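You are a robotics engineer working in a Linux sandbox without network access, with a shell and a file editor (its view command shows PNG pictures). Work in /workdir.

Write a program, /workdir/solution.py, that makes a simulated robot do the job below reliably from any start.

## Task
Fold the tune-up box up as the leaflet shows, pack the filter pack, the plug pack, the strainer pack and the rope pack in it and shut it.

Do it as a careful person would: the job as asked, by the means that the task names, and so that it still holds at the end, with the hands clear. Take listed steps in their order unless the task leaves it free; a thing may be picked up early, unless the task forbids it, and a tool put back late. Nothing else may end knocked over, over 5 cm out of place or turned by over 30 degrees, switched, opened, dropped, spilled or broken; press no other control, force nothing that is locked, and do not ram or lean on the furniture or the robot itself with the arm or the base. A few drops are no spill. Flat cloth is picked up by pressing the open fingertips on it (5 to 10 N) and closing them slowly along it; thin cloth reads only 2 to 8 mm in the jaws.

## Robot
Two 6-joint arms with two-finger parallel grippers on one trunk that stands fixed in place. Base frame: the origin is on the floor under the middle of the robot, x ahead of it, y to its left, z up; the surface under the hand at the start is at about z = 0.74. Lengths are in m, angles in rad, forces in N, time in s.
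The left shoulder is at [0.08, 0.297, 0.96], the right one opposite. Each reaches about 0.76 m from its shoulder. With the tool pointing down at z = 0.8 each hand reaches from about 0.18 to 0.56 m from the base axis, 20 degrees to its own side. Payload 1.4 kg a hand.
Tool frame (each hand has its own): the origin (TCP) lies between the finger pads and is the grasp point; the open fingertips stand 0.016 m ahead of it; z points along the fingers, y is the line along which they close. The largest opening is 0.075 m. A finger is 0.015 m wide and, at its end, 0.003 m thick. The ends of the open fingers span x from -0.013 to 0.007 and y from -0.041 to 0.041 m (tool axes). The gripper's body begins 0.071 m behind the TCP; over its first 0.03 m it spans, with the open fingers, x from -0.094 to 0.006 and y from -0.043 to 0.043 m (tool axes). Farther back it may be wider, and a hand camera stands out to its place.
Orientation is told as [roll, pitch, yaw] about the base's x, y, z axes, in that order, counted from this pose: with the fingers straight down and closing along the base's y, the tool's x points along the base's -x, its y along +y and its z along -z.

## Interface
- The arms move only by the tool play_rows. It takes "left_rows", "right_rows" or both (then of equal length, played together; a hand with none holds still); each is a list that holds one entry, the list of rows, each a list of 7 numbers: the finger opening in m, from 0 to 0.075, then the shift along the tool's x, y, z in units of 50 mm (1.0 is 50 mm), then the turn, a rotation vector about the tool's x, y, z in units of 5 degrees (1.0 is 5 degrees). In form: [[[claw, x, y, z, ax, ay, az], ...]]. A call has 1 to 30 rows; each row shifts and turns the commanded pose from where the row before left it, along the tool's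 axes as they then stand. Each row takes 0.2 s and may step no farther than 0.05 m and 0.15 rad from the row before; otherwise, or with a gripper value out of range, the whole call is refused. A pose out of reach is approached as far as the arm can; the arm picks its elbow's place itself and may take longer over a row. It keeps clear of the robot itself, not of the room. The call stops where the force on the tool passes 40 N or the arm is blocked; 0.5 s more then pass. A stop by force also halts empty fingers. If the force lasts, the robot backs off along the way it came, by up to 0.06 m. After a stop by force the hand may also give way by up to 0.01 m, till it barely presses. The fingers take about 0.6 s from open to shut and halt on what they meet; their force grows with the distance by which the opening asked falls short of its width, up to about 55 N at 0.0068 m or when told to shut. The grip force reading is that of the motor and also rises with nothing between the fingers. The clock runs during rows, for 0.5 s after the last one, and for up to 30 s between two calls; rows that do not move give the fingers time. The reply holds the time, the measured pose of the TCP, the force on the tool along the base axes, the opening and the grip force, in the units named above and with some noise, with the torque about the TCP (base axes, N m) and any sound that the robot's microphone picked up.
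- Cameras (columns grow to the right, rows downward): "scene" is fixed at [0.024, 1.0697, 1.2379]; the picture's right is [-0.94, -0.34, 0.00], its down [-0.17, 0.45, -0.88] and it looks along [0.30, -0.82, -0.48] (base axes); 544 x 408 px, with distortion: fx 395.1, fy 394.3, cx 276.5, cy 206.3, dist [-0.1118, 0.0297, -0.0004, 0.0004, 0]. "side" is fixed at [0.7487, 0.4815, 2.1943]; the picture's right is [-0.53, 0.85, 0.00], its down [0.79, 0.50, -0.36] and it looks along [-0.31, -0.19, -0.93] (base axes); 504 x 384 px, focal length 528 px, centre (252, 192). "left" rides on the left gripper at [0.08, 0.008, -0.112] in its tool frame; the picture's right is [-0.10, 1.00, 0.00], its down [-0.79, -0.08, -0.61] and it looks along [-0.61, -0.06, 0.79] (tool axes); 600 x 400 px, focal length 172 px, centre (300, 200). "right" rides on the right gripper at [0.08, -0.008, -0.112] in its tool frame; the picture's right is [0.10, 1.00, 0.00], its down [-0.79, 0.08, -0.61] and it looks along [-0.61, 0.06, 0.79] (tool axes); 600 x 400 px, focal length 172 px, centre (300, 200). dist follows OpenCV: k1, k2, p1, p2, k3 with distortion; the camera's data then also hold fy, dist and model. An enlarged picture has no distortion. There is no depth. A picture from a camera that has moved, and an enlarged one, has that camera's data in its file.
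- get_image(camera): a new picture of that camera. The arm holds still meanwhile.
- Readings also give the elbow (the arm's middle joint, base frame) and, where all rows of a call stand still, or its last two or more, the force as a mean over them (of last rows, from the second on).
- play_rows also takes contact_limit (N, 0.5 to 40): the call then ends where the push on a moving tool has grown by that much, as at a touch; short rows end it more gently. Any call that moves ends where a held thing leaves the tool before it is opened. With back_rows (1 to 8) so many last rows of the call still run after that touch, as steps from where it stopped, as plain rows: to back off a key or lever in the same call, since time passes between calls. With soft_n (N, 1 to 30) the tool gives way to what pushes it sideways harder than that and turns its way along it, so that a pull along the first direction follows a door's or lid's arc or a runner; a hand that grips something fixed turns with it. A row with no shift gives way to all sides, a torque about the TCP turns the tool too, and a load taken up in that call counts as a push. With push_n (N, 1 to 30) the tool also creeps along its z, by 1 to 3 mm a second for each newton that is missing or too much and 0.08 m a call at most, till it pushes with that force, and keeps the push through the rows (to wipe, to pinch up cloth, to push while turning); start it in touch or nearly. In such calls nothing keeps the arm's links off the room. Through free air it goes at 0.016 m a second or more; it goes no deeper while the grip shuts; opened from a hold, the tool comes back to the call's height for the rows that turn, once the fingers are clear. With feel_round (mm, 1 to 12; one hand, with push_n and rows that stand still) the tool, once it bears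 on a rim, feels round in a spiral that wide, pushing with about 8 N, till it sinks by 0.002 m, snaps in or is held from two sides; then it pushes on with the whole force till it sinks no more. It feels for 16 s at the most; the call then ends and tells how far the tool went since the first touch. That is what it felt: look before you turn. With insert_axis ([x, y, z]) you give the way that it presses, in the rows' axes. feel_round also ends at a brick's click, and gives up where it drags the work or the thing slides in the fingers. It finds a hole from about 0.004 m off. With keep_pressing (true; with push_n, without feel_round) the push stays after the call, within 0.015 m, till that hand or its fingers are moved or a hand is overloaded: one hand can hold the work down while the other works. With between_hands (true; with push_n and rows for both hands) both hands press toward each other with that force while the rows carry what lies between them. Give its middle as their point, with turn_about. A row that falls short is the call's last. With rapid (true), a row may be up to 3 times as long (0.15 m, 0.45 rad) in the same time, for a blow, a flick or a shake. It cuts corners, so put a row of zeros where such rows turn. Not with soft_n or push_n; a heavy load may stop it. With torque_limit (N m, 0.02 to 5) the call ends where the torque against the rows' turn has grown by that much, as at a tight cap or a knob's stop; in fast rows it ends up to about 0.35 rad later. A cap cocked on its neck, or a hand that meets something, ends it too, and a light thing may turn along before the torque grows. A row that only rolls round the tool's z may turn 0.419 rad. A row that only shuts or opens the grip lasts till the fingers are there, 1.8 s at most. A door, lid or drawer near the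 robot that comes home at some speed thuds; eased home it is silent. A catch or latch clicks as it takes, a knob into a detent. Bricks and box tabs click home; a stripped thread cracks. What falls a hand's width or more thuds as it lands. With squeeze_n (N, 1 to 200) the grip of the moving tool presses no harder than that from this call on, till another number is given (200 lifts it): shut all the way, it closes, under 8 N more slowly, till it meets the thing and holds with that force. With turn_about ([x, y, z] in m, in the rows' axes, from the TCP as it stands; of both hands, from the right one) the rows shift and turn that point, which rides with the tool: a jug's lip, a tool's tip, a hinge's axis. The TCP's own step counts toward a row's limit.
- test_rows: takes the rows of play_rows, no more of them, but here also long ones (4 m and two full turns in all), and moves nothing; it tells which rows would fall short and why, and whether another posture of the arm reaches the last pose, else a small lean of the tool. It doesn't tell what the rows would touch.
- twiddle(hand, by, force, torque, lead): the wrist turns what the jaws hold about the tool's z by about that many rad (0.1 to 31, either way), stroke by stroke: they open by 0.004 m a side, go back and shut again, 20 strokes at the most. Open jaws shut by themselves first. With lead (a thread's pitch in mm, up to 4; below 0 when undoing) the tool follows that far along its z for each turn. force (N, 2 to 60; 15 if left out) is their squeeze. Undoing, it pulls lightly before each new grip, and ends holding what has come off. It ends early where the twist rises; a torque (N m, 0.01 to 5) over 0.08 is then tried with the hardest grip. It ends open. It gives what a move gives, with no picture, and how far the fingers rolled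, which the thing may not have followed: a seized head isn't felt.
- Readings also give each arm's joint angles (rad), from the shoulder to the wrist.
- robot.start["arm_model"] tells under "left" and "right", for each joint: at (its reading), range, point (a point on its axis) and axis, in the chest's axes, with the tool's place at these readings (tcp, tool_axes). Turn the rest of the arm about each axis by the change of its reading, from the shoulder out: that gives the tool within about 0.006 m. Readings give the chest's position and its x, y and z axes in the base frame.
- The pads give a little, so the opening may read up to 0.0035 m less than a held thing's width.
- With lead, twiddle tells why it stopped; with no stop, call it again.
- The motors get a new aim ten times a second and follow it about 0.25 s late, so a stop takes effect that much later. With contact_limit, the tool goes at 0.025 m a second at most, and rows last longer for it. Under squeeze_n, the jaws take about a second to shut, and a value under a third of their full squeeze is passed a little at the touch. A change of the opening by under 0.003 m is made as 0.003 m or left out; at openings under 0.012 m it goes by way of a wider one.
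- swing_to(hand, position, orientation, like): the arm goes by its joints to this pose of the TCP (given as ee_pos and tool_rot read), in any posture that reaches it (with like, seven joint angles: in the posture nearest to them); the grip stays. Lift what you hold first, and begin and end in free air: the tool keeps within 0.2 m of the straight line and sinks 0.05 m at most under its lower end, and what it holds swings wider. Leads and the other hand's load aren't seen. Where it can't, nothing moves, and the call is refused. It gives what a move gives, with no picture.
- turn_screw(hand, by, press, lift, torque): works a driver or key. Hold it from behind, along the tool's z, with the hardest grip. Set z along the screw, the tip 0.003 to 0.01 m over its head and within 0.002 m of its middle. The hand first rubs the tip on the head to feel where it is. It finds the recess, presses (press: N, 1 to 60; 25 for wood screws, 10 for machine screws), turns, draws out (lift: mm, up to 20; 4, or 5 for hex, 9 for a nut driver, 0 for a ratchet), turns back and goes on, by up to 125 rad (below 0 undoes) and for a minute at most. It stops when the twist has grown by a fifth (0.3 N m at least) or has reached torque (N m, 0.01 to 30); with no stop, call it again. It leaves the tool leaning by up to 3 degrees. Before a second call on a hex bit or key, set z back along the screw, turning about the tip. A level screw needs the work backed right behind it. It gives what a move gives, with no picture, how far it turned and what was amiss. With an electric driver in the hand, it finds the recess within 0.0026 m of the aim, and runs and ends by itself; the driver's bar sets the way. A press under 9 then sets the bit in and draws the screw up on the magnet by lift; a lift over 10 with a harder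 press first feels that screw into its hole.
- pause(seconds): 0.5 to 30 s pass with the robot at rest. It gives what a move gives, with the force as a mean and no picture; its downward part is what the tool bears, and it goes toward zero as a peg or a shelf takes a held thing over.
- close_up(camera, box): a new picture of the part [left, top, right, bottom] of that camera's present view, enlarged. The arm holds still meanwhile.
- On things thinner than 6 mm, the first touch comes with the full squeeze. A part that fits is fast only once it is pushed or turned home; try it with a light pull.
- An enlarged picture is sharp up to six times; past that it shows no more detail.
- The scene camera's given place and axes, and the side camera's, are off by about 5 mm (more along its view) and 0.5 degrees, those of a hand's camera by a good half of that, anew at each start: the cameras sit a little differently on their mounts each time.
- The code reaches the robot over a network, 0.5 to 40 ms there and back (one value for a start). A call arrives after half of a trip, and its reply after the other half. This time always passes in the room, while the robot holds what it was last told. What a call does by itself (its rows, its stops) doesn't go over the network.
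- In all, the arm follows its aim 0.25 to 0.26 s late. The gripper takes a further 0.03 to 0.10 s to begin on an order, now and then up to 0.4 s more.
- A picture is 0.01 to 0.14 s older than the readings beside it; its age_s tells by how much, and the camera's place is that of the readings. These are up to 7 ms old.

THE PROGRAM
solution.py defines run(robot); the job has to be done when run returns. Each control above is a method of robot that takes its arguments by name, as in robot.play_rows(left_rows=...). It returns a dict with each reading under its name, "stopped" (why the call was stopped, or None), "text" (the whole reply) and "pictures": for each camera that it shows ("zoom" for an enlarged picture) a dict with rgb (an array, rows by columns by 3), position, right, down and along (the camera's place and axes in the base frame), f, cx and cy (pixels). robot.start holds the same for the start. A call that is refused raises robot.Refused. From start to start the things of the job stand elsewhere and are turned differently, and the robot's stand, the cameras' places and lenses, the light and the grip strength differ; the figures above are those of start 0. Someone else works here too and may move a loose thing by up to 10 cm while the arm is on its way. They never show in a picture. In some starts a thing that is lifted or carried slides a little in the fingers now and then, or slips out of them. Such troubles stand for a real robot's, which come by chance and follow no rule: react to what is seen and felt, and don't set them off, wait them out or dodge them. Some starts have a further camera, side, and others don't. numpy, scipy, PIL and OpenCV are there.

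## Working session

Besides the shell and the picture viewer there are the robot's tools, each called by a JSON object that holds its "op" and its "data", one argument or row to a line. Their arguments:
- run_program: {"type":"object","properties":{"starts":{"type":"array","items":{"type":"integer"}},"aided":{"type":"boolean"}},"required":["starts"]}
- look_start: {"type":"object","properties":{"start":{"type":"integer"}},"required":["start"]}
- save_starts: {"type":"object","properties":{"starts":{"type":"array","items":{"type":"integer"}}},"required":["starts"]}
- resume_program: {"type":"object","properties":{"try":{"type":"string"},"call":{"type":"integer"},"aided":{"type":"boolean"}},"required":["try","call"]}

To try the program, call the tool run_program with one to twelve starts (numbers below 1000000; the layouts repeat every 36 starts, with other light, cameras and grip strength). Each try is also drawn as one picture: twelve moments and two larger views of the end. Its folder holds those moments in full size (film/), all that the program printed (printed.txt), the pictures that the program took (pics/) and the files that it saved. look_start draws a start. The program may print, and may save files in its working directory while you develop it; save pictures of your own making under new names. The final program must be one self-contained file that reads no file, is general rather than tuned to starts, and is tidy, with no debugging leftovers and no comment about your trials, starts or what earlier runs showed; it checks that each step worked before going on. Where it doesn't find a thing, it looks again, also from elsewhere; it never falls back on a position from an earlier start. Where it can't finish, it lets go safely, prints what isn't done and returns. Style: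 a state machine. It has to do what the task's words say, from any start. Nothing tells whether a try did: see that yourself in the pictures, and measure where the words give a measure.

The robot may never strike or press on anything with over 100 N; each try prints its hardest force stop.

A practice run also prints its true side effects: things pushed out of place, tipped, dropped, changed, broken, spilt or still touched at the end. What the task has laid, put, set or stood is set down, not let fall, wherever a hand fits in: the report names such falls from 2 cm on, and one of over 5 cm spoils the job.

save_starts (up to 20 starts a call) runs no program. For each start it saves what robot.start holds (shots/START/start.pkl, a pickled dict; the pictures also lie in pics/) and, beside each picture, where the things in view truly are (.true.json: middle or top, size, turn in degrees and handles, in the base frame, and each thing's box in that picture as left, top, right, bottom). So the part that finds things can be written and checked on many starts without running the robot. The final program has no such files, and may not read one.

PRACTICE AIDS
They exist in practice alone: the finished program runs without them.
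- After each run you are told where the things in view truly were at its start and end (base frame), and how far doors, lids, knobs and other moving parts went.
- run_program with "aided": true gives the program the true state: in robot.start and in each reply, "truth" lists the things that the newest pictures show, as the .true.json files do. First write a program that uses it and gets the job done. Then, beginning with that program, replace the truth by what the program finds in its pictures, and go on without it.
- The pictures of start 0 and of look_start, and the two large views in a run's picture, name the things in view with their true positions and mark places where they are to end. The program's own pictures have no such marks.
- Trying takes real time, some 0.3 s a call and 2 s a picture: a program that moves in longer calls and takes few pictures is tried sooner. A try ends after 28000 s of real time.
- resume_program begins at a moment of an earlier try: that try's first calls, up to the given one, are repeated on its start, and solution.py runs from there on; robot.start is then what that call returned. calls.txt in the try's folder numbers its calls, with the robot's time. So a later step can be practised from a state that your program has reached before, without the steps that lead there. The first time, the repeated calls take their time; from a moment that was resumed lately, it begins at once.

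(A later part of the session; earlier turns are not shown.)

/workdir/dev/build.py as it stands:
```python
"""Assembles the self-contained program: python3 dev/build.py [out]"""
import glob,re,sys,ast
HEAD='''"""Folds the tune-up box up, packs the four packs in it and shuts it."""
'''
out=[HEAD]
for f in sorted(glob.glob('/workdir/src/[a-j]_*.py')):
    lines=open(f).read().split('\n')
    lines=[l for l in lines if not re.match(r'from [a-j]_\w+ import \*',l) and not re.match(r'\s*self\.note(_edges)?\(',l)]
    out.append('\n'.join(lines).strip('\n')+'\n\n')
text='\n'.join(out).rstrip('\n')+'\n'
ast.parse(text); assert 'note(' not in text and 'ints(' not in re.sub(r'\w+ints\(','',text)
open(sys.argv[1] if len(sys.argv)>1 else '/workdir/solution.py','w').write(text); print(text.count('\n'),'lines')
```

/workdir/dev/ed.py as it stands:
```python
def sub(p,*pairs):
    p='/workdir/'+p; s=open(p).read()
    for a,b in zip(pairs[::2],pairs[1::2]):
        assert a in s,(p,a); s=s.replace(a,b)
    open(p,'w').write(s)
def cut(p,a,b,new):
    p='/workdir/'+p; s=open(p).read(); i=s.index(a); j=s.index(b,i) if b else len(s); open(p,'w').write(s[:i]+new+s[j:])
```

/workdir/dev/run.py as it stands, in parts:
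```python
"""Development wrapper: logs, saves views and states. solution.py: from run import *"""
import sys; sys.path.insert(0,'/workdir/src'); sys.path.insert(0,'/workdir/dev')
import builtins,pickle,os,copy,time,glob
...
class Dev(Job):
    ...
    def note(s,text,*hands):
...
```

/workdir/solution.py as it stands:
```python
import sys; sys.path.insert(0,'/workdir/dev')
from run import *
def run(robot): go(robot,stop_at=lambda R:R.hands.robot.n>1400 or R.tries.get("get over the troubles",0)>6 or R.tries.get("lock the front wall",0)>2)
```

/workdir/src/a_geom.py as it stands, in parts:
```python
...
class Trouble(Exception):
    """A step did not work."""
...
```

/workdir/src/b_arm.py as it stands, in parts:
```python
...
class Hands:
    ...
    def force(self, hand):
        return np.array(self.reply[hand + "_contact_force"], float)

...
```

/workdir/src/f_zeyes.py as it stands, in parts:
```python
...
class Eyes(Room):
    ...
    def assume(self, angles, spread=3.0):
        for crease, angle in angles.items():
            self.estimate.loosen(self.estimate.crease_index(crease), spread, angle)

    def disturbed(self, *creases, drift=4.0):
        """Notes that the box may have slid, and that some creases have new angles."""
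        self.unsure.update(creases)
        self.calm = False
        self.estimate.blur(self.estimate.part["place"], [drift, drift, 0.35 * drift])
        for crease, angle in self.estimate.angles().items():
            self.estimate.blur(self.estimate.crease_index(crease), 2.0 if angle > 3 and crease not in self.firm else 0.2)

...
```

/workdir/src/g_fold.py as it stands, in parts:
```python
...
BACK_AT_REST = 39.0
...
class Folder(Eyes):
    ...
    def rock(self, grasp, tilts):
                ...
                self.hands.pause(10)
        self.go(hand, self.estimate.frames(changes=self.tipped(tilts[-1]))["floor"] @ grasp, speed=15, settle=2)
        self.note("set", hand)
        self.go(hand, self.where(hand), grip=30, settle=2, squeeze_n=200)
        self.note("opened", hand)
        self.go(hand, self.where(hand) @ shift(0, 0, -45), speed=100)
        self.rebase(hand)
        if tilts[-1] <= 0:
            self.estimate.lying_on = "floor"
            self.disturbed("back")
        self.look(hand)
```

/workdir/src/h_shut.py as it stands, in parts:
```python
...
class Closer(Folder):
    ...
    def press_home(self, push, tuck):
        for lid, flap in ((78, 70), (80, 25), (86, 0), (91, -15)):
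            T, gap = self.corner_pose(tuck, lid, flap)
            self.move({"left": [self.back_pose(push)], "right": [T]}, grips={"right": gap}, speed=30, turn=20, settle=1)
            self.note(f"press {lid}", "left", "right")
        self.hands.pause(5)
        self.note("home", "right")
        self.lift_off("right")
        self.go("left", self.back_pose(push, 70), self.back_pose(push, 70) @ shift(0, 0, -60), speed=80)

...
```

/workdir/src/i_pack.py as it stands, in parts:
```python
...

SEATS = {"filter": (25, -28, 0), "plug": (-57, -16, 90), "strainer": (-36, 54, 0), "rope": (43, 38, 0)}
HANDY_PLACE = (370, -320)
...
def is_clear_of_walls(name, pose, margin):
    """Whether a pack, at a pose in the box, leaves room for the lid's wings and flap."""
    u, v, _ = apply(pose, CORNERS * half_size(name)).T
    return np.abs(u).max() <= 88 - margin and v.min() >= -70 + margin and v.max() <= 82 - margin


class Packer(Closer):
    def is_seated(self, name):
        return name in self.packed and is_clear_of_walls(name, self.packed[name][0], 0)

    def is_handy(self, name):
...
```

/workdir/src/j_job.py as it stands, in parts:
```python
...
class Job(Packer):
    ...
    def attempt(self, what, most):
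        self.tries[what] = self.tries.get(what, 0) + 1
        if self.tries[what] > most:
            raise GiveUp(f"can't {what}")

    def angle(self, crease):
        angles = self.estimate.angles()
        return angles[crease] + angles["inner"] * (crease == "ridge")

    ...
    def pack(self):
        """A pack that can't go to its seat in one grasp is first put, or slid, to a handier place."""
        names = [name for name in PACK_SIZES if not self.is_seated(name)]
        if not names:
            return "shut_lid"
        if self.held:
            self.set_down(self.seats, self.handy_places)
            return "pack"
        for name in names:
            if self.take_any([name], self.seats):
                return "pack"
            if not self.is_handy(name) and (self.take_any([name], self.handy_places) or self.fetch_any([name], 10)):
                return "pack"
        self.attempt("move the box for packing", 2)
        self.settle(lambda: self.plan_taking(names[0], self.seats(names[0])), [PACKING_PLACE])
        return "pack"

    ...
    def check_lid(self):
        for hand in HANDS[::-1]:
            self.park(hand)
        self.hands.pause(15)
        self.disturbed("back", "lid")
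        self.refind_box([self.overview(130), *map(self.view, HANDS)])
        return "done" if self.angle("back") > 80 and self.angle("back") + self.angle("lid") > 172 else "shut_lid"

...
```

```bash
cd /workdir; awk '/== shut_lid/{f=1} f' runs/130_start102/log.txt | grep -v "best" | cut -c1-200 | head -120
```

```text
[942] 1501s == shut_lid
[944] 1507s fit r 0 0.89 d=1,-1,0
[944] 1507s    v180 at 382,-25,0 R=80/88 I=99/92 ERR 12,-1,0
[951] 1514s touched 9 | r -1,-81,52 F=-1,-4,11 g=0.0/43N
[952] 1515s pressed | r -1,-81,51 F=1,-4,12 g=0.0/42N
[952] 1515s holding | r -1,-81,51 F=1,-4,12 g=0.0/42N
[954] 1518s fit l 0 0.82 d=-2,0,0
[954] 1518s    v181 at 380,-25,0 R=80/88 I=99/92 ERR 10,-1,0
[956] 1527s swept {B=90 L=51 nBE=90} | l -1,50,91 F=0,0,4 g=0.0/39N
[958] 1534s taken {L=60 fBE=90} | l 0,52,89 F=0,0,2 g=0.0/38N | r 0,-59,122 F=3,1,1 g=48.2/0N
[959] 1538s backed | l -1,94,37 F=0,0,0 g=0.0/40N | r 0,-59,122 F=2,1,0 g=48.2/0N
[960] 1540s tuck 63 85 x=0,0,0 {B=87 L=69 T=65} | l -1,94,37 F=0,0,0 g=0.0/39N | r -1,-58,111 F=2,0,1 g=40.2/1N
[961] 1541s tuck 63 85 x=-1,2,1 | l -1,94,37 F=-1,1,-1 g=0.0/39N | r -1,-56,112 F=-2,-2,0 g=40.2/0N
[962] 1542s tuck 64 102 x=-1,2,1 {B=85 L=72 T=82} | l 0,95,36 F=-2,2,0 g=0.0/39N | r -1,-55,105 F=2,-2,1 g=35.6/1N
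[963] 1543s tuck 64 102 x=-2,4,3 {T=84} | l 0,95,36 F=-1,3,-1 g=0.0/38N | r -1,-54,107 F=-1,-3,0 g=35.6/0N
[964] 1544s tuck 66 113 x=-2,4,3 {T=98} | l 0,95,36 F=-2,3,0 g=0.0/39N | r -1,-53,102 F=-1,-4,2 g=31.6/1N
[965] 1545s tuck 66 113 x=-4,6,3 | l 0,95,36 F=0,4,0 g=0.0/38N | r 0,-52,102 F=-1,-5,1 g=31.6/2N
[966] 1546s tuck 66 113 x=-5,7,4 {T=100} | l 0,94,36 F=0,3,-2 g=0.0/39N | r 0,-52,102 F=-2,-4,3 g=31.6/1N
[967] 1548s tuck 72 113 x=-5,7,4 {L=77 T=104} | l 0,94,36 F=1,3,-1 g=0.0/39N | r 0,-55,88 F=1,-4,2 g=31.6/1N
[968] 1549s tuck 77 110 x=-5,7,4 {L=81} | l 0,94,36 F=0,4,-1 g=0.0/39N | r 0,-58,75 F=0,-3,3 g=31.6/1N
[969] 1551s press 78 {L=78 T=90} | l 0,95,36 F=0,0,0 g=0.0/38N | r 2,-64,79 F=-2,0,0 g=44.8/1N
[970] 1553s press 80 | l 0,95,36 F=0,-1,0 g=0.0/39N | r 1,-69,84 F=-3,-4,10 g=51.8/0N
[971] 1554s press 86 | l 0,95,36 F=1,-1,1 g=0.0/39N | r -3,-71,81 F=-1,-4,28 g=51.6/0N
[972] 1555s    !! stopped in row 3 (right hand): the force passed its limit at 48 N (the reading {R=90 I=89} | l 0,95,36 F=-1,0,0 g=0.0/38N | r 0,-68,87 F=2,-1,15 g=51.6/0N
[972] 1555s RECOVER the arm was stopped: stopped in row 3 (right hand): the force on the tool passed its limit at 48 N (the readings are from after the stop); the commanded pose is now the measured on
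[983] 1570s fit s+l+r 130 0.95 d=4,-11,-1 <moved 3,-11,-2>
[983] 1570s    v184 at 383,-36,-1 R=80/90 I=99/89 B=90/86 L=75/79 T=37/90 nBE=83/89 ERR 10,-1,1
[983] 1570s == shut_lid
[986] 1577s fit r+s 24 0.96 d=0,0,0
[986] 1577s    v186 at 383,-35,-2 R=80/90 I=99/89 B=88/86 L=77/78 T=46/90 nBE=83/89 ERR 10,0,0
[993] 1584s touched 9 | r -1,-82,51 F=-2,-2,9 g=0.0/41N
[994] 1586s pressed | r -1,-84,50 F=1,-1,10 g=0.0/40N
[994] 1586s holding | r -1,-84,50 F=1,-1,10 g=0.0/40N
[996] 1590s fit l 0 0.93 d=0,1,0
[996] 1590s    v187 at 384,-35,-1 R=80/90 I=99/89 T=51/90 ERR 11,0,1
[997] 1594s swept | l 0,54,84 F=1,-1,0 g=0.0/42N
[999] 1602s taken | l 0,53,84 F=1,0,0 g=0.0/42N | r 0,-60,121 F=2,1,0 g=48.0/0N
[1000] 1605s backed | l -1,93,37 F=-1,1,0 g=0.0/42N | r 0,-60,121 F=2,1,0 g=48.0/0N
[1001] 1607s tuck 63 85 x=0,0,0 | l -1,93,37 F=1,-1,0 g=0.0/42N | r 0,-56,113 F=1,0,1 g=40.0/0N
[1002] 1609s tuck 64 102 x=0,0,0 | l -1,93,37 F=1,1,0 g=0.0/42N | r 0,-53,108 F=1,-1,0 g=35.2/0N
[1003] 1610s tuck 66 113 x=0,0,0 | l -1,93,37 F=0,0,1 g=0.0/42N | r -1,-52,105 F=-2,-2,5 g=31.0/0N
[1004] 1611s tuck 66 113 x=-0,0,-3 | l -1,94,37 F=-2,1,0 g=0.0/42N | r -1,-51,105 F=-2,-4,10 g=30.8/0N
[1005] 1612s tuck 66 113 x=-1,-0,-5 | l -1,94,37 F=-3,1,0 g=0.0/42N | r -1,-51,105 F=-2,-6,12 g=30.8/0N
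[1006] 1613s tuck 72 113 x=-2,-1,-7 <moved 3,7,1> | l -1,100,34 F=-1,5,2 g=0.0/42N | r 1,-47,105 F=-1,-12,22 g=30.4/0N
[1007] 1615s tuck 72 113 x=-8,-9,-20 | l -1,99,34 F=-2,9,2 g=0.0/43N | r 0,-48,102 F=-1,-13,26 g=29.8/0N
[1008] 1616s tuck 72 113 x=-14,-16,-20 | l -1,98,34 F=-4,11,2 g=0.0/42N | r 2,-50,105 F=0,-1,20 g=29.6/0N
[1009] 1617s tuck 77 110 x=-18,-20,-20 <moved 0,-7,-1> | l 0,92,37 F=-2,5,-1 g=0.0/42N | r 0,-67,76 F=-1,-3,8 g=33.4/5N
[1010] 1618s tuck 77 110 x=-17,-13,-20 {T=92} | l 1,92,37 F=0,6,0 g=0.0/42N | r -1,-64,76 F=-1,-12,14 g=33.8/6N
[1011] 1619s tuck 77 110 x=-17,-9,-20 <moved 0,2,1> | l 0,94,37 F=2,7,0 g=0.0/42N | r 0,-61,75 F=-1,-16,17 g=34.0/7N
[1012] 1621s press 78 {T=90} | l 0,96,36 F=0,-1,-1 g=0.0/43N | r 2,-64,79 F=3,2,-1 g=44.0/0N
[1013] 1623s press 80 <moved 0,-2,0> | l 0,96,36 F=0,0,0 g=0.0/42N | r 0,-70,84 F=-1,-1,8 g=51.2/0N
[1014] 1624s press 86 | l 0,96,36 F=0,0,1 g=0.0/42N | r -2,-72,81 F=-2,-5,28 g=50.8/0N
[1015] 1625s    !! stopped in row 3 (right hand): the force passed its limit at 46 N (the reading | l -1,96,36 F=0,0,0 g=0.0/42N | r -1,-70,87 F=1,-1,16 g=50.8/0N
[1015] 1625s RECOVER the arm was stopped: stopped in row 3 (right hand): the force on the tool passed its limit at 46 N (the readings are from after the stop); the commanded pose is now the measured o
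[1026] 1641s fit s+l+r 130 0.95 d=5,-11,-2 <moved 3,-10,-2>
[1026] 1641s    v190 at 389,-46,-3 R=80/91 I=99/88 B=90/86 L=75/78 T=35/90 ERR 10,-1,0
[1026] 1641s == shut_lid
[1029] 1647s fit r+s 24 0.95 d=0,0,0 {fW=91}
[1029] 1647s    v192 at 388,-45,-3 R=80/91 I=99/88 B=86/86 L=78/78 T=34/90 ERR 9,0,0
[1035] 1654s touched 6 | r -1,-82,52 F=0,-3,7 g=0.0/38N
[1036] 1656s pressed | r -1,-83,51 F=-2,-2,12 g=0.0/38N
[1036] 1656s holding | r -1,-83,51 F=-2,-2,12 g=0.0/38N
[1038] 1660s fit l 0 0.83 d=1,0,0
[1038] 1660s    v193 at 389,-45,-3 R=80/91 I=99/88 T=35/90 ERR 10,0,0
[1039] 1664s swept {L=63 T=60} | l -3,53,84 F=1,0,0 g=0.0/43N
[1041] 1672s taken {L=67} | l -3,53,85 F=2,0,0 g=0.0/42N | r 1,-60,122 F=0,0,1 g=48.8/0N
[1042] 1675s backed | l -3,94,36 F=-1,1,-1 g=0.0/42N | r 1,-60,122 F=1,2,-1 g=48.8/0N
[1043] 1677s tuck 63 85 x=0,0,0 {L=70 T=63} | l -3,94,37 F=-1,0,-1 g=0.0/43N | r 1,-59,112 F=3,0,1 g=40.8/0N
[1044] 1678s tuck 63 85 x=-1,3,0 {T=67} | l -1,94,37 F=-2,2,0 g=0.0/42N | r 0,-56,112 F=-2,-2,0 g=40.8/0N
[1045] 1679s tuck 64 102 x=-1,3,0 {T=82} | l -1,94,37 F=-2,2,0 g=0.0/42N | r 0,-55,106 F=2,-1,0 g=34.8/1N
[1046] 1680s tuck 64 102 x=-2,6,2 {T=85} | l -1,94,37 F=-2,3,0 g=0.0/43N | r 0,-53,107 F=-1,-2,0 g=34.8/1N
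[1047] 1682s tuck 66 113 x=-2,6,2 {L=72 T=96} | l -1,94,37 F=-1,3,0 g=0.0/42N | r 0,-53,102 F=-1,-4,1 g=31.2/1N
[1048] 1683s tuck 72 113 x=-2,6,2 {L=76 T=100} | l -1,94,37 F=-3,3,2 g=0.0/42N | r 0,-56,87 F=0,-3,2 g=31.2/0N
[1049] 1684s tuck 77 110 x=-2,6,2 {L=81} | l -1,94,37 F=-1,2,1 g=0.0/42N | r 0,-58,74 F=-2,-3,2 g=31.2/1N
[1050] 1685s tuck 77 110 x=-4,5,4 {T=97} | l 0,95,37 F=-2,2,0 g=0.0/42N | r 0,-60,75 F=-1,-2,-1 g=31.0/1N
[1051] 1687s press 78 {B=87 L=79 T=63} | l -1,95,35 F=2,0,0 g=0.0/43N | r 2,-69,77 F=-1,-1,1 g=44.0/0N
[1052] 1689s press 80 {T=60} | l -1,95,35 F=2,0,0 g=0.0/42N | r 2,-75,80 F=-2,-1,0 g=51.2/0N
[1053] 1690s press 86 {B=90 L=83 T=58} | l -1,95,35 F=1,0,-1 g=0.0/42N | r 2,-79,69 F=-3,-2,0 g=51.0/0N
[1054] 1691s press 91 {L=87 T=32} | l -1,95,35 F=2,0,-1 g=0.0/42N | r 1,-80,61 F=-3,-2,5 g=50.8/0N
[1055] 1697s home | r 1,-80,61 F=-1,-2,6 g=50.8/0N
[1058] 1701s == check_lid {B=85 L=70 T=48}
[1064] 1724s fit s+l+r 130 0.90 d=1,-2,0 {L=51 nBE=86}
[1064] 1724s    v196 at 389,-47,-3 R=80/91 I=99/88 B=41/85 L=60/51 T=3/49 ERR 9,-2,0
[1064] 1724s == shut_lid
[1066] 1731s fit r 0 0.98 d=1,1,0
[1066] 1731s    v197 at 390,-46,-3 R=80/91 I=99/88 B=41/85 L=60/51 T=3/49 ERR 10,-1,0
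[1072] 1737s touched 6 {B=49 fBE=86} | r -2,-82,53 F=0,-1,5 g=0.0/41N
[1073] 1738s pressed | r -2,-83,52 F=1,-1,12 g=0.0/42N
[1073] 1738s holding | r -2,-83,52 F=1,-1,12 g=0.0/42N
[1075] 1741s fit l 0 0.99 d=0,-5,0
[1075] 1741s    v198 at 390,-52,-3 R=80/91 I=99/88 B=41/49 L=60/51 T=3/49 ERR 10,-7,0
[1076] 1746s swept {B=88 L=61 T=58 nBE=90 fBE=90} | l -3,55,83 F=2,0,1 g=0.0/42N
[1078] 1754s taken {B=85 L=67} | l -3,55,83 F=1,0,0 g=0.0/43N | r 0,-60,122 F=1,1,0 g=48.0/0N
[1079] 1757s backed <moved 0,-7,-1> | l -2,93,36 F=-2,1,1 g=0.0/42N | r 0,-60,122 F=0,1,1 g=48.0/0N
[1080] 1759s tuck 63 85 x=0,0,0 {L=70 T=65} | l -2,93,36 F=-2,1,0 g=0.0/42N | r 0,-58,112 F=2,-1,1 g=40.2/0N
[1081] 1760s tuck 63 85 x=-2,3,0 {T=68} | l -2,93,37 F=-2,2,0 g=0.0/42N | r -1,-57,112 F=-2,-2,0 g=40.2/0N
[1082] 1761s tuck 63 85 x=-4,4,0 {T=70} | l 0,92,37 F=-2,3,-1 g=0.0/42N | r 0,-56,112 F=-2,-2,0 g=40.2/1N
[1083] 1762s tuck 64 102 x=-4,4,0 {T=87} | l 0,92,37 F=-3,3,0 g=0.0/42N | r -1,-55,106 F=0,-1,1 g=35.2/1N
[1084] 1763s tuck 64 102 x=-5,6,2 {T=88} | l 0,92,37 F=-2,3,1 g=0.0/42N | r 0,-53,107 F=-2,-4,1 g=35.4/0N
[1085] 1765s tuck 66 113 x=-5,6,2 {L=72 T=101} | l 0,92,37 F=-3,4,1 g=0.0/43N | r 0,-53,102 F=1,-3,2 g=31.6/1N
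[1086] 1766s tuck 72 113 x=-5,6,2 {L=77 T=104} <moved 2,0,1> | l 0,92,37 F=-1,3,1 g=0.0/42N | r 0,-56,87 F=0,-3,2 g=31.6/1N
[1087] 1767s tuck 77 110 x=-5,6,2 {L=81} | l 0,92,37 F=-2,3,0 g=0.0/43N | r 0,-59,73 F=-1,-4,2 g=31.6/1N
[1088] 1769s press 78 {L=78 T=90} | l -2,93,35 F=1,-1,0 g=0.0/42N | r 2,-65,78 F=1,0,1 g=44.8/1N
[1089] 1771s press 80 | l -2,93,35 F=1,-1,-1 g=0.0/42N | r 1,-70,85 F=-2,-2,9 g=51.6/0N
[1090] 1772s press 86 | l -2,93,35 F=2,0,-1 g=0.0/42N | r -2,-72,81 F=-2,-3,28 g=51.4/0N
[1091] 1773s    !! stopped in row 3 (right hand): the force passed its limit at 48 N (the reading | l -2,93,34 F=-1,-1,0 g=0.0/43N | r 0,-70,87 F=2,-1,17 g=51.6/0N
[1091] 1773s RECOVER the arm was stopped: stopped in row 3 (right hand): the force on the tool passed its limit at 48 N (the readings are from after the stop); the commanded pose is now the measured o
[1102] 1788s fit s+l+r 130 0.95 d=1,-14,0 <moved 0,-13,0>
[1102] 1788s    v201 at 391,-66,-3 R=80/91 I=99/88 B=92/86 L=74/78 T=6/90 ERR 10,-1,0
[1102] 1788s == shut_lid
[1102] 1788s END shut_lid
```

```bash
cd /workdir; awk '/== set_tray_down/{f=1} f' runs/130_start103/log.txt | cut -c1-180 | awk '{k=$0; sub(/^\[[0-9]+\] [0-9]+s /,"",k); if(k==p){n++}else{if(n)print "   (x" n+1 ")"; n=0; print}; p=k}' | grep -v "best pack the\|best set it" | head -150
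```

```text
[956] 1520s == set_tray_down
[956] 1520s best tip the tray: -6.8
[958] 1523s fit l 0 0.95 d=0,0,0
[958] 1523s    v212 at 456,-23,11 
[961] 1527s gripped | l -96,30,71 F=-1,1,1 g=2.1/58N
[962] 1530s tilt 0 <moved 2,-18,1> | l -97,-2,29 F=0,3,1 g=2.1/58N
[963] 1532s set <moved 0,3,0> | l -97,1,28 F=-1,3,0 g=2.1/58N
[964] 1533s opened | l -97,1,27 F=1,-2,0 g=30.1/0N
[967] 1534s fit l+s 24 0.64 d=0,-1,1
[967] 1534s    v214 at 456,-24,12 B=0/34
[967] 1534s == set_tray_down
   (x2)
   (x2)
[967] 1534s best take hold of the blank: 15.0
   (x2)
   (x2)
   (x2)
[967] 1534s best shut the lid: -99.0
[967] 1534s best take hold of the blank: 15.0
   (x2)
   (x2)
   (x2)
[967] 1534s best shut the lid: -99.0
[967] 1534s best take hold of the blank: 15.0
   (x2)
   (x2)
   (x2)
[967] 1534s best shut the lid: -99.0
[967] 1534s best take hold of the blank: 15.0
   (x2)
   (x2)
   (x2)
[967] 1534s best shut the lid: -99.0
[967] 1534s best take hold of the blank: 15.0
   (x2)
   (x2)
   (x2)
[967] 1534s best shut the lid: -99.0
[967] 1534s best take hold of the blank: 15.0
   (x2)
   (x2)
   (x2)
[967] 1534s best shut the lid: -99.0
[967] 1534s best take hold of the blank: 15.0
   (x2)
   (x2)
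   (x2)
[967] 1534s best shut the lid: -99.0
[967] 1534s best take hold of the blank: 15.0
   (x2)
   (x2)
   (x2)
[967] 1534s best shut the lid: -99.0
[967] 1534s best take hold of the blank: 15.0
   (x2)
   (x2)
   (x2)
[967] 1534s best shut the lid: -99.0
[967] 1534s best take hold of the blank: 15.0
   (x2)
   (x2)
   (x2)
[967] 1534s best shut the lid: -99.0
[967] 1534s best take hold of the blank: 15.0
   (x2)
   (x2)
[967] 1534s best take hold of the blank: 15.0
   (x2)
   (x2)
   (x2)
[967] 1534s best shut the lid: -99.0
[967] 1534s best take hold of the blank: 15.0
   (x2)
   (x2)
   (x2)
[967] 1534s best shut the lid: -99.0
[967] 1534s best take hold of the blank: 15.0
   (x2)
   (x2)
   (x2)
[967] 1534s best shut the lid: -99.0
[967] 1534s best take hold of the blank: 15.0
   (x2)
   (x2)
   (x2)
[967] 1534s best shut the lid: -99.0
[967] 1534s best take hold of the blank: 15.0
   (x2)
   (x2)
   (x2)
[967] 1534s best shut the lid: -99.0
[967] 1534s best take hold of the blank: 15.0
   (x2)
   (x2)
   (x2)
[967] 1534s best shut the lid: -99.0
[967] 1534s best take hold of the blank: 15.0
   (x2)
   (x2)
   (x2)
[967] 1534s best shut the lid: -99.0
[967] 1534s best take hold of the blank: 15.0
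   (x2)
   (x2)
   (x2)
[967] 1534s best shut the lid: -99.0
[967] 1534s best take hold of the blank: 15.0
   (x2)
   (x2)
[967] 1534s best take hold of the blank: 15.0
   (x2)
   (x2)
[967] 1534s best take hold of the blank: 15.0
   (x2)
   (x2)
   (x2)
[967] 1534s best shut the lid: -99.0
[967] 1534s best take hold of the blank: 15.0
   (x2)
   (x2)
[967] 1534s best take hold of the blank: 15.0
   (x2)
   (x2)
[967] 1534s best take hold of the blank: 15.0
   (x2)
   (x2)
[967] 1534s best take hold of the blank: 15.0
   (x2)
   (x2)
   (x2)
[967] 1534s best shut the lid: -99.0
[967] 1534s best take hold of the blank: 15.0
   (x2)
   (x2)
   (x2)
[967] 1534s best shut the lid: -99.0
[967] 1534s best take hold of the blank: 15.0
   (x2)
   (x2)
[967] 1534s best take hold of the blank: 15.0
   (x2)
   (x2)
   (x2)
[967] 1534s best shut the lid: -99.0
[967] 1534s best take hold of the blank: 15.0
   (x2)
   (x2)
   (x2)
[967] 1534s best shut the lid: -99.0
[967] 1534s best take hold of the blank: 15.0
```

```bash
cd /workdir; for f in runs/1[123]*/log.txt; do awk '/== set_tray_down/{f=1} f&&/ v[0-9]+ at .* B=/{print $NF; exit}' $f; done | grep B= | tr '\n' ' '; echo; for f in $(grep -l "press 78" runs/1[123]*/log.txt | tail -14); do grep -m1 -A2 "press 78" $f | sed -E 's/^\[[0-9]+\] [0-9]+s //; s/\| l [^|]*\|//; s/g=.*//; s/<moved[^>]*>//' | tr '\n' ';' | cut -c1-190; echo; done; awk '/== pack/{f=1} f' runs/130_start103/log.txt | grep -E "held|down |off by|RECOVER|took" | cut -c1-150 | tail -28
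```

```text
B=34/35 B=35/35 B=35/35 B=35/35 B=35/35 B=38/35 B=35/35 B=33/34 B=35/35 B=35/36 B=34/34 B=35/35 B=36/36 B=33/34 B=34/35 B=35/35 B=34/35 B=35/35 B=35/35 B=0/34 
press 78 {T=92}   r 0,-69,76 F=0,0,0 ;press 80  r 1,-73,81 F=-2,-1,0 ;press 86 {B=87 L=88 T=91}  r 1,-76,69 F=-2,-2,1 ;

press 78 {L=79 T=92}   r 3,-64,79 F=1,0,0 ;press 80 {L=81}  r 2,-71,82 F=-3,0,1 ;press 86 {B=87 L=88 T=91}  r 2,-74,70 F=-2,-1,1 ;

press 78 {L=80 T=92}   r 3,-65,79 F=-1,0,1 ;press 80 {L=82}  r 4,-71,81 F=0,1,1 ;press 86 {B=87 L=88 T=90}  r 3,-74,69 F=-2,-1,1 ;

press 78 {T=92}   r 0,-67,76 F=0,0,-1 ;press 80  r 1,-72,80 F=-2,-2,2 ;press 86 {L=88 T=90}  r 1,-74,69 F=-2,-1,2 ;

press 78 {L=81 T=92}   r 2,-66,75 F=2,1,1 ;press 80  r 3,-71,79 F=-1,0,1 ;press 86 {B=87 L=89 T=90}  r 3,-74,68 F=-2,-1,2 ;

press 78 {L=80 T=92}   r 1,-66,78 F=-1,1,0 ;press 80 {L=82}  r 2,-72,81 F=-1,0,1 ;press 86 {B=87 L=88 T=91}  r 1,-75,70 F=-1,0,1 ;

press 78 {L=80 T=92}   r 2,-65,79 F=-1,0,0 ;press 80 {L=82}  r 2,-71,80 F=-1,-1,0 ;press 86 {L=88 T=90}  r 1,-75,68 F=-3,-2,1 ;

press 78 {L=81 T=92}   r 2,-66,78 F=3,0,0 ;press 80  r 3,-71,83 F=-2,-1,1 ;press 86 {B=87 L=88 T=91}  r 3,-74,71 F=-3,-1,1 ;

press 78 {L=80 T=92}   r 0,-65,78 F=-1,0,1 ;press 80 {L=82}  r 1,-72,81 F=-2,0,2 ;press 86 {L=88 T=90}  r 0,-75,69 F=-2,-1,2 ;

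press 78 {L=80 T=92}  r 3,-65,78 F=3,1,1 ;press 80 {L=82}  r 3,-71,80 F=-2,-1,1 ;press 86 {B=87 L=88 T=90}  r 3,-75,69 F=-1,-1,2 ;

press 78 {L=80 T=92}   r 0,-66,77 F=-3,-1,2 ;press 80 {L=83}  r 0,-72,79 F=-2,-1,0 ;press 86 {B=87 L=89 T=90}  r -1,-74,67 F=-1,-2,1 ;

press 78 {L=79 T=92}   r 3,-66,79 F=2,0,1 ;press 80 {L=81}  r 3,-72,82 F=-1,0,1 ;press 86 {B=87 L=87}  r 2,-75,70 F=-2,-1,1 ;

press 78 {L=78 T=90}  r 2,-64,79 F=-2,0,0 ;press 80  r 1,-69,84 F=-3,-4,10 ;press 86  r -3,-71,81 F=-1,-4,28 ;

press 78 {F=89 L=79 T=92}   r 2,-65,80 F=-4,-1,1 ;press 80 {L=81}  r 3,-71,83 F=-3,-1,1 ;press 86 {B=87 L=87}  r 2,-75,72 F=-1,0,2 ;

[995] 1607s    p226 filter off by -3,-1 0
[998] 1612s took filter | r 102,-428,8 F=3,0,0 g=51.4/8N
[1003] 1622s held filter 0,0,-5 0,0,0 0.2 0.56
[1011] 1631s down filter -4.4 | r 19,-28,11 F=-3,-1,8 g=51.4/8N
[1014] 1634s    p229 filter off by 2,2 -0
[1016] 1638s    p230 plug off by -3,-1 1
[1020] 1645s took plug | r -33,-430,9 F=0,-1,0 g=24.5/15N
[1025] 1659s held plug -6,-7,-11 0,0,0 3.5 0.75
[1031] 1666s down plug 11.6 | r -51,-25,22 F=0,0,10 g=24.1/14N
[1035] 1669s    p234 plug off by -2,6 0
[1037] 1673s    p235 strainer off by -2,1 -0
[1041] 1680s took strainer | r -34,-352,5 F=1,-1,0 g=29.4/12N
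[1046] 1690s held strainer 1,1,-5 0,0,0 0.3 0.53
[1052] 1698s down strainer -3.6 | r -33,53,8 F=3,3,6 g=29.4/12N
[1055] 1700s    p238 strainer off by 1,4 1
[1057] 1705s    p239 rope off by -3,-2 -0
[1063] 1713s took rope | r 229,-355,8 F=-2,1,0 g=49.3/8N
[1067] 1721s held rope -6,-1,-6 0,0,0 5.6 0.56
[1073] 1728s down rope 1.6 | r 52,42,11 F=-1,-1,6 g=49.3/8N
[1076] 1731s    p242 rope off by 3,3 1
[1076] 1731s RECOVER no room to take the rope pack
```

```bash
cd /workdir; cat runs/1[123]*/log.txt | awk '/s held (filter|plug|rope|strainer)/{m=$(NF-1); h=$4" "$5" m"m" p"$NF} /s down (filter|plug|rope|strainer)/{if(m>=1.5)print h" -> "$5; m=0}' | sort -u | head -30
cat > /tmp/e2.py <<'E'
import sys; sys.path.insert(0,'/workdir/dev')
from ed import sub
sub('src/g_fold.py','''            self.estimate.lying_on = "floor"
            self.disturbed("back")
''','''            self.estimate.lying_on = "floor"
            self.assume({"back": BACK_AT_REST - 4})
''')
sub('src/h_shut.py','''        for lid, flap in ((78, 70), (80, 25), (86, 0), (91, -15)):
''','''        """The flap is let go while the lid is kept down, so that its edge stays behind the front wall."""
        for lid, flap in ((80, 80), (82, 50), (84, 20), (88, 0), (92, -15)):
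''','''            self.note(f"press {lid}", "left", "right")
''','''            self.note(f"press {lid}", "left", "right")
            if self.hands.force("right")[2] > 20:
                raise Trouble("the flap has landed on something")
''')
sub('src/i_pack.py','"filter": (25, -28, 0), "plug": (-57, -16, 90), "strainer": (-36, 54, 0), "rope": (43, 38, 0)','"filter": (25, -30, 0), "plug": (-57, -16, 90), "strainer": (-39, 54, 0), "rope": (40, 36, 0)',
'''    def is_seated(self, name):
        return name in self.packed and is_clear_of_walls(name, self.packed[name][0], 0)
''','''    def is_seated(self, name, margin=0):
        return name in self.packed and is_clear_of_walls(name, self.packed[name][0], margin)
''')
sub('src/j_job.py','''        self.attempt("move the box for packing", 2)
''','''        if all(self.is_seated(name, -5) for name in names):
            return "shut_lid"
        self.attempt("move the box for packing", 2)
''','self.angle("lid") > 172','self.angle("lid") > 175')
E
python3 /tmp/e2.py; grep -E "no room to turn|RECOVER| at [0-9]" runs/130_start103/log.txt | grep -B2 -A2 "no room to turn" | cut -c1-170
```

```text
filter -1,-2,0 m1.8 p0.58 -> -0.0
filter -1,0,0 m5.8 p0.69 -> 0.4
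filter -1,1,0 m1.7 p0.53 -> 8.9
filter -3,0,0 m5.8 p0.67 -> 4.0
filter 0,0,0 m1.5 p0.61 -> 0.8
filter 0,1,-9 m4.0 p0.67 -> 1.6
filter 0,1,0 m1.6 p0.61 -> -1.5
filter 1,0,-14 m2.7 p0.61 -> 5.2
filter 1,0,0 m2.0 p0.58 -> 0.7
filter 1,0,0 m4.6 p0.64 -> 1.5
filter 1,1,-6 m1.7 p0.61 -> 0.9
filter 1,1,0 m2.3 p0.56 -> 9.4
filter 1,1,0 m4.9 p0.69 -> 0.3
filter 1,2,0 m6.1 p0.64 -> 7.5
filter 2,4,0 m3.5 p0.69 -> 2.3
filter 3,0,-6 m3.7 p0.64 -> 1.5
filter 3,2,-7 m2.0 p0.75 -> -5.1
filter 3,2,0 m3.7 p0.72 -> 2.3
filter 4,0,-9 m5.5 p0.64 -> 0.4
plug -1,-1,0 m6.1 p0.67 -> 0.2
plug -1,-2,-7 m3.2 p0.61 -> 5.0
plug -1,-3,0 m6.2 p0.64 -> 0.1
plug -1,0,0 m6.5 p0.64 -> 2.8
plug -12,-8,39 m1.8 p0.56 -> 2.0
plug -13,-7,34 m4.3 p0.58 -> 3.0
plug -13,-7,34 m7.7 p0.61 -> 1.9
plug -13,-9,26 m3.1 p0.56 -> 2.2
plug -14,-5,33 m5.6 p0.61 -> 1.4
plug -14,-8,35 m2.6 p0.56 -> 2.0
plug -15,-8,26 m3.3 p0.58 -> 4.0
[443] 679s    v119 at 399,53,-19 
[453] 691s    v121 at 397,53,0 nS=82/82 fS=78/79
[453] 691s RECOVER no room to turn the near back ear in
[460] 700s    v124 at 397,52,0 
[467] 709s    v130 at 397,52,0 
[477] 721s    v132 at 396,52,0 nS=82/82 fS=78/79
[477] 721s RECOVER no room to turn the near back ear in
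[484] 730s    v135 at 396,52,0 
[491] 739s    v141 at 396,52,0 
```

```bash
cd /workdir; python3 dev/build.py; python3 -m pyflakes solution.py 2>/dev/null | head; python3 -c "import ast;ast.parse(open('solution.py').read())"; wc -l solution.py; cp solution.py dev/solution_131.py; grep -n "def press_home" -A14 solution.py; stat -c '%y %n' runs/130_*/solution.py runs/130_*/film.png runs/129_*/solution.py runs/129_*/film.png | cut -c12-19,36- | sort
```

```text
2629 lines
2629 solution.py
2163:    def press_home(self, push, tuck):
2164-        """The flap is let go while the lid is kept down, so that its edge stays behind the front wall."""
2165-        for lid, flap in ((80, 80), (82, 50), (84, 20), (88, 0), (92, -15)):
2166-            T, gap = self.corner_pose(tuck, lid, flap)
2167-            self.move({"left": [self.back_pose(push)], "right": [T]}, grips={"right": gap}, speed=30, turn=20, settle=1)
2168-            if self.hands.force("right")[2] > 20:
2169-                raise Trouble("the flap has landed on something")
2170-        self.hands.pause(5)
2171-        self.lift_off("right")
2172-        self.go("left", self.back_pose(push, 70), self.back_pose(push, 70) @ shift(0, 0, -60), speed=80)
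2173-
2174-    def shut(self, push, tuck):
2175-        self.lower_lid(push, tuck)
2176-        self.take_corner(push, tuck)
2177-        self.tuck_flap(push, tuck)
00:00:00 runs/129_start101/film.png
00:00:00 runs/129_start102/film.png
00:00:00 runs/129_start103/film.png
00:00:00 runs/129_start104/film.png
00:00:00 runs/129_start105/film.png
00:00:00 runs/129_start106/film.png
00:00:00 runs/129_start113/film.png
00:00:00 runs/129_start120/film.png
00:00:00 runs/129_start96/film.png
00:00:00 runs/129_start97/film.png
00:00:00 runs/129_start98/film.png
00:00:00 runs/129_start99/film.png
00:00:00 runs/130_start101/film.png
00:00:00 runs/130_start102/film.png
00:00:00 runs/130_start103/film.png
00:00:00 runs/130_start104/film.png
04:04:32 runs/129_start120/solution.py
04:04:32 runs/129_start96/solution.py
04:04:32 runs/129_start97/solution.py
04:04:33 runs/129_start103/solution.py
04:04:59 runs/129_start102/solution.py
04:05:03 runs/129_start104/solution.py
04:05:03 runs/129_start106/solution.py
04:05:04 runs/129_start98/solution.py
04:05:31 runs/129_start99/solution.py
04:05:34 runs/129_start101/solution.py
04:05:35 runs/129_start105/solution.py
04:05:37 runs/129_start113/solution.py
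05:23:03 runs/130_start102/solution.py
05:23:04 runs/130_start101/solution.py
05:23:05 runs/130_start103/solution.py
05:23:05 runs/130_start104/solution.py
```

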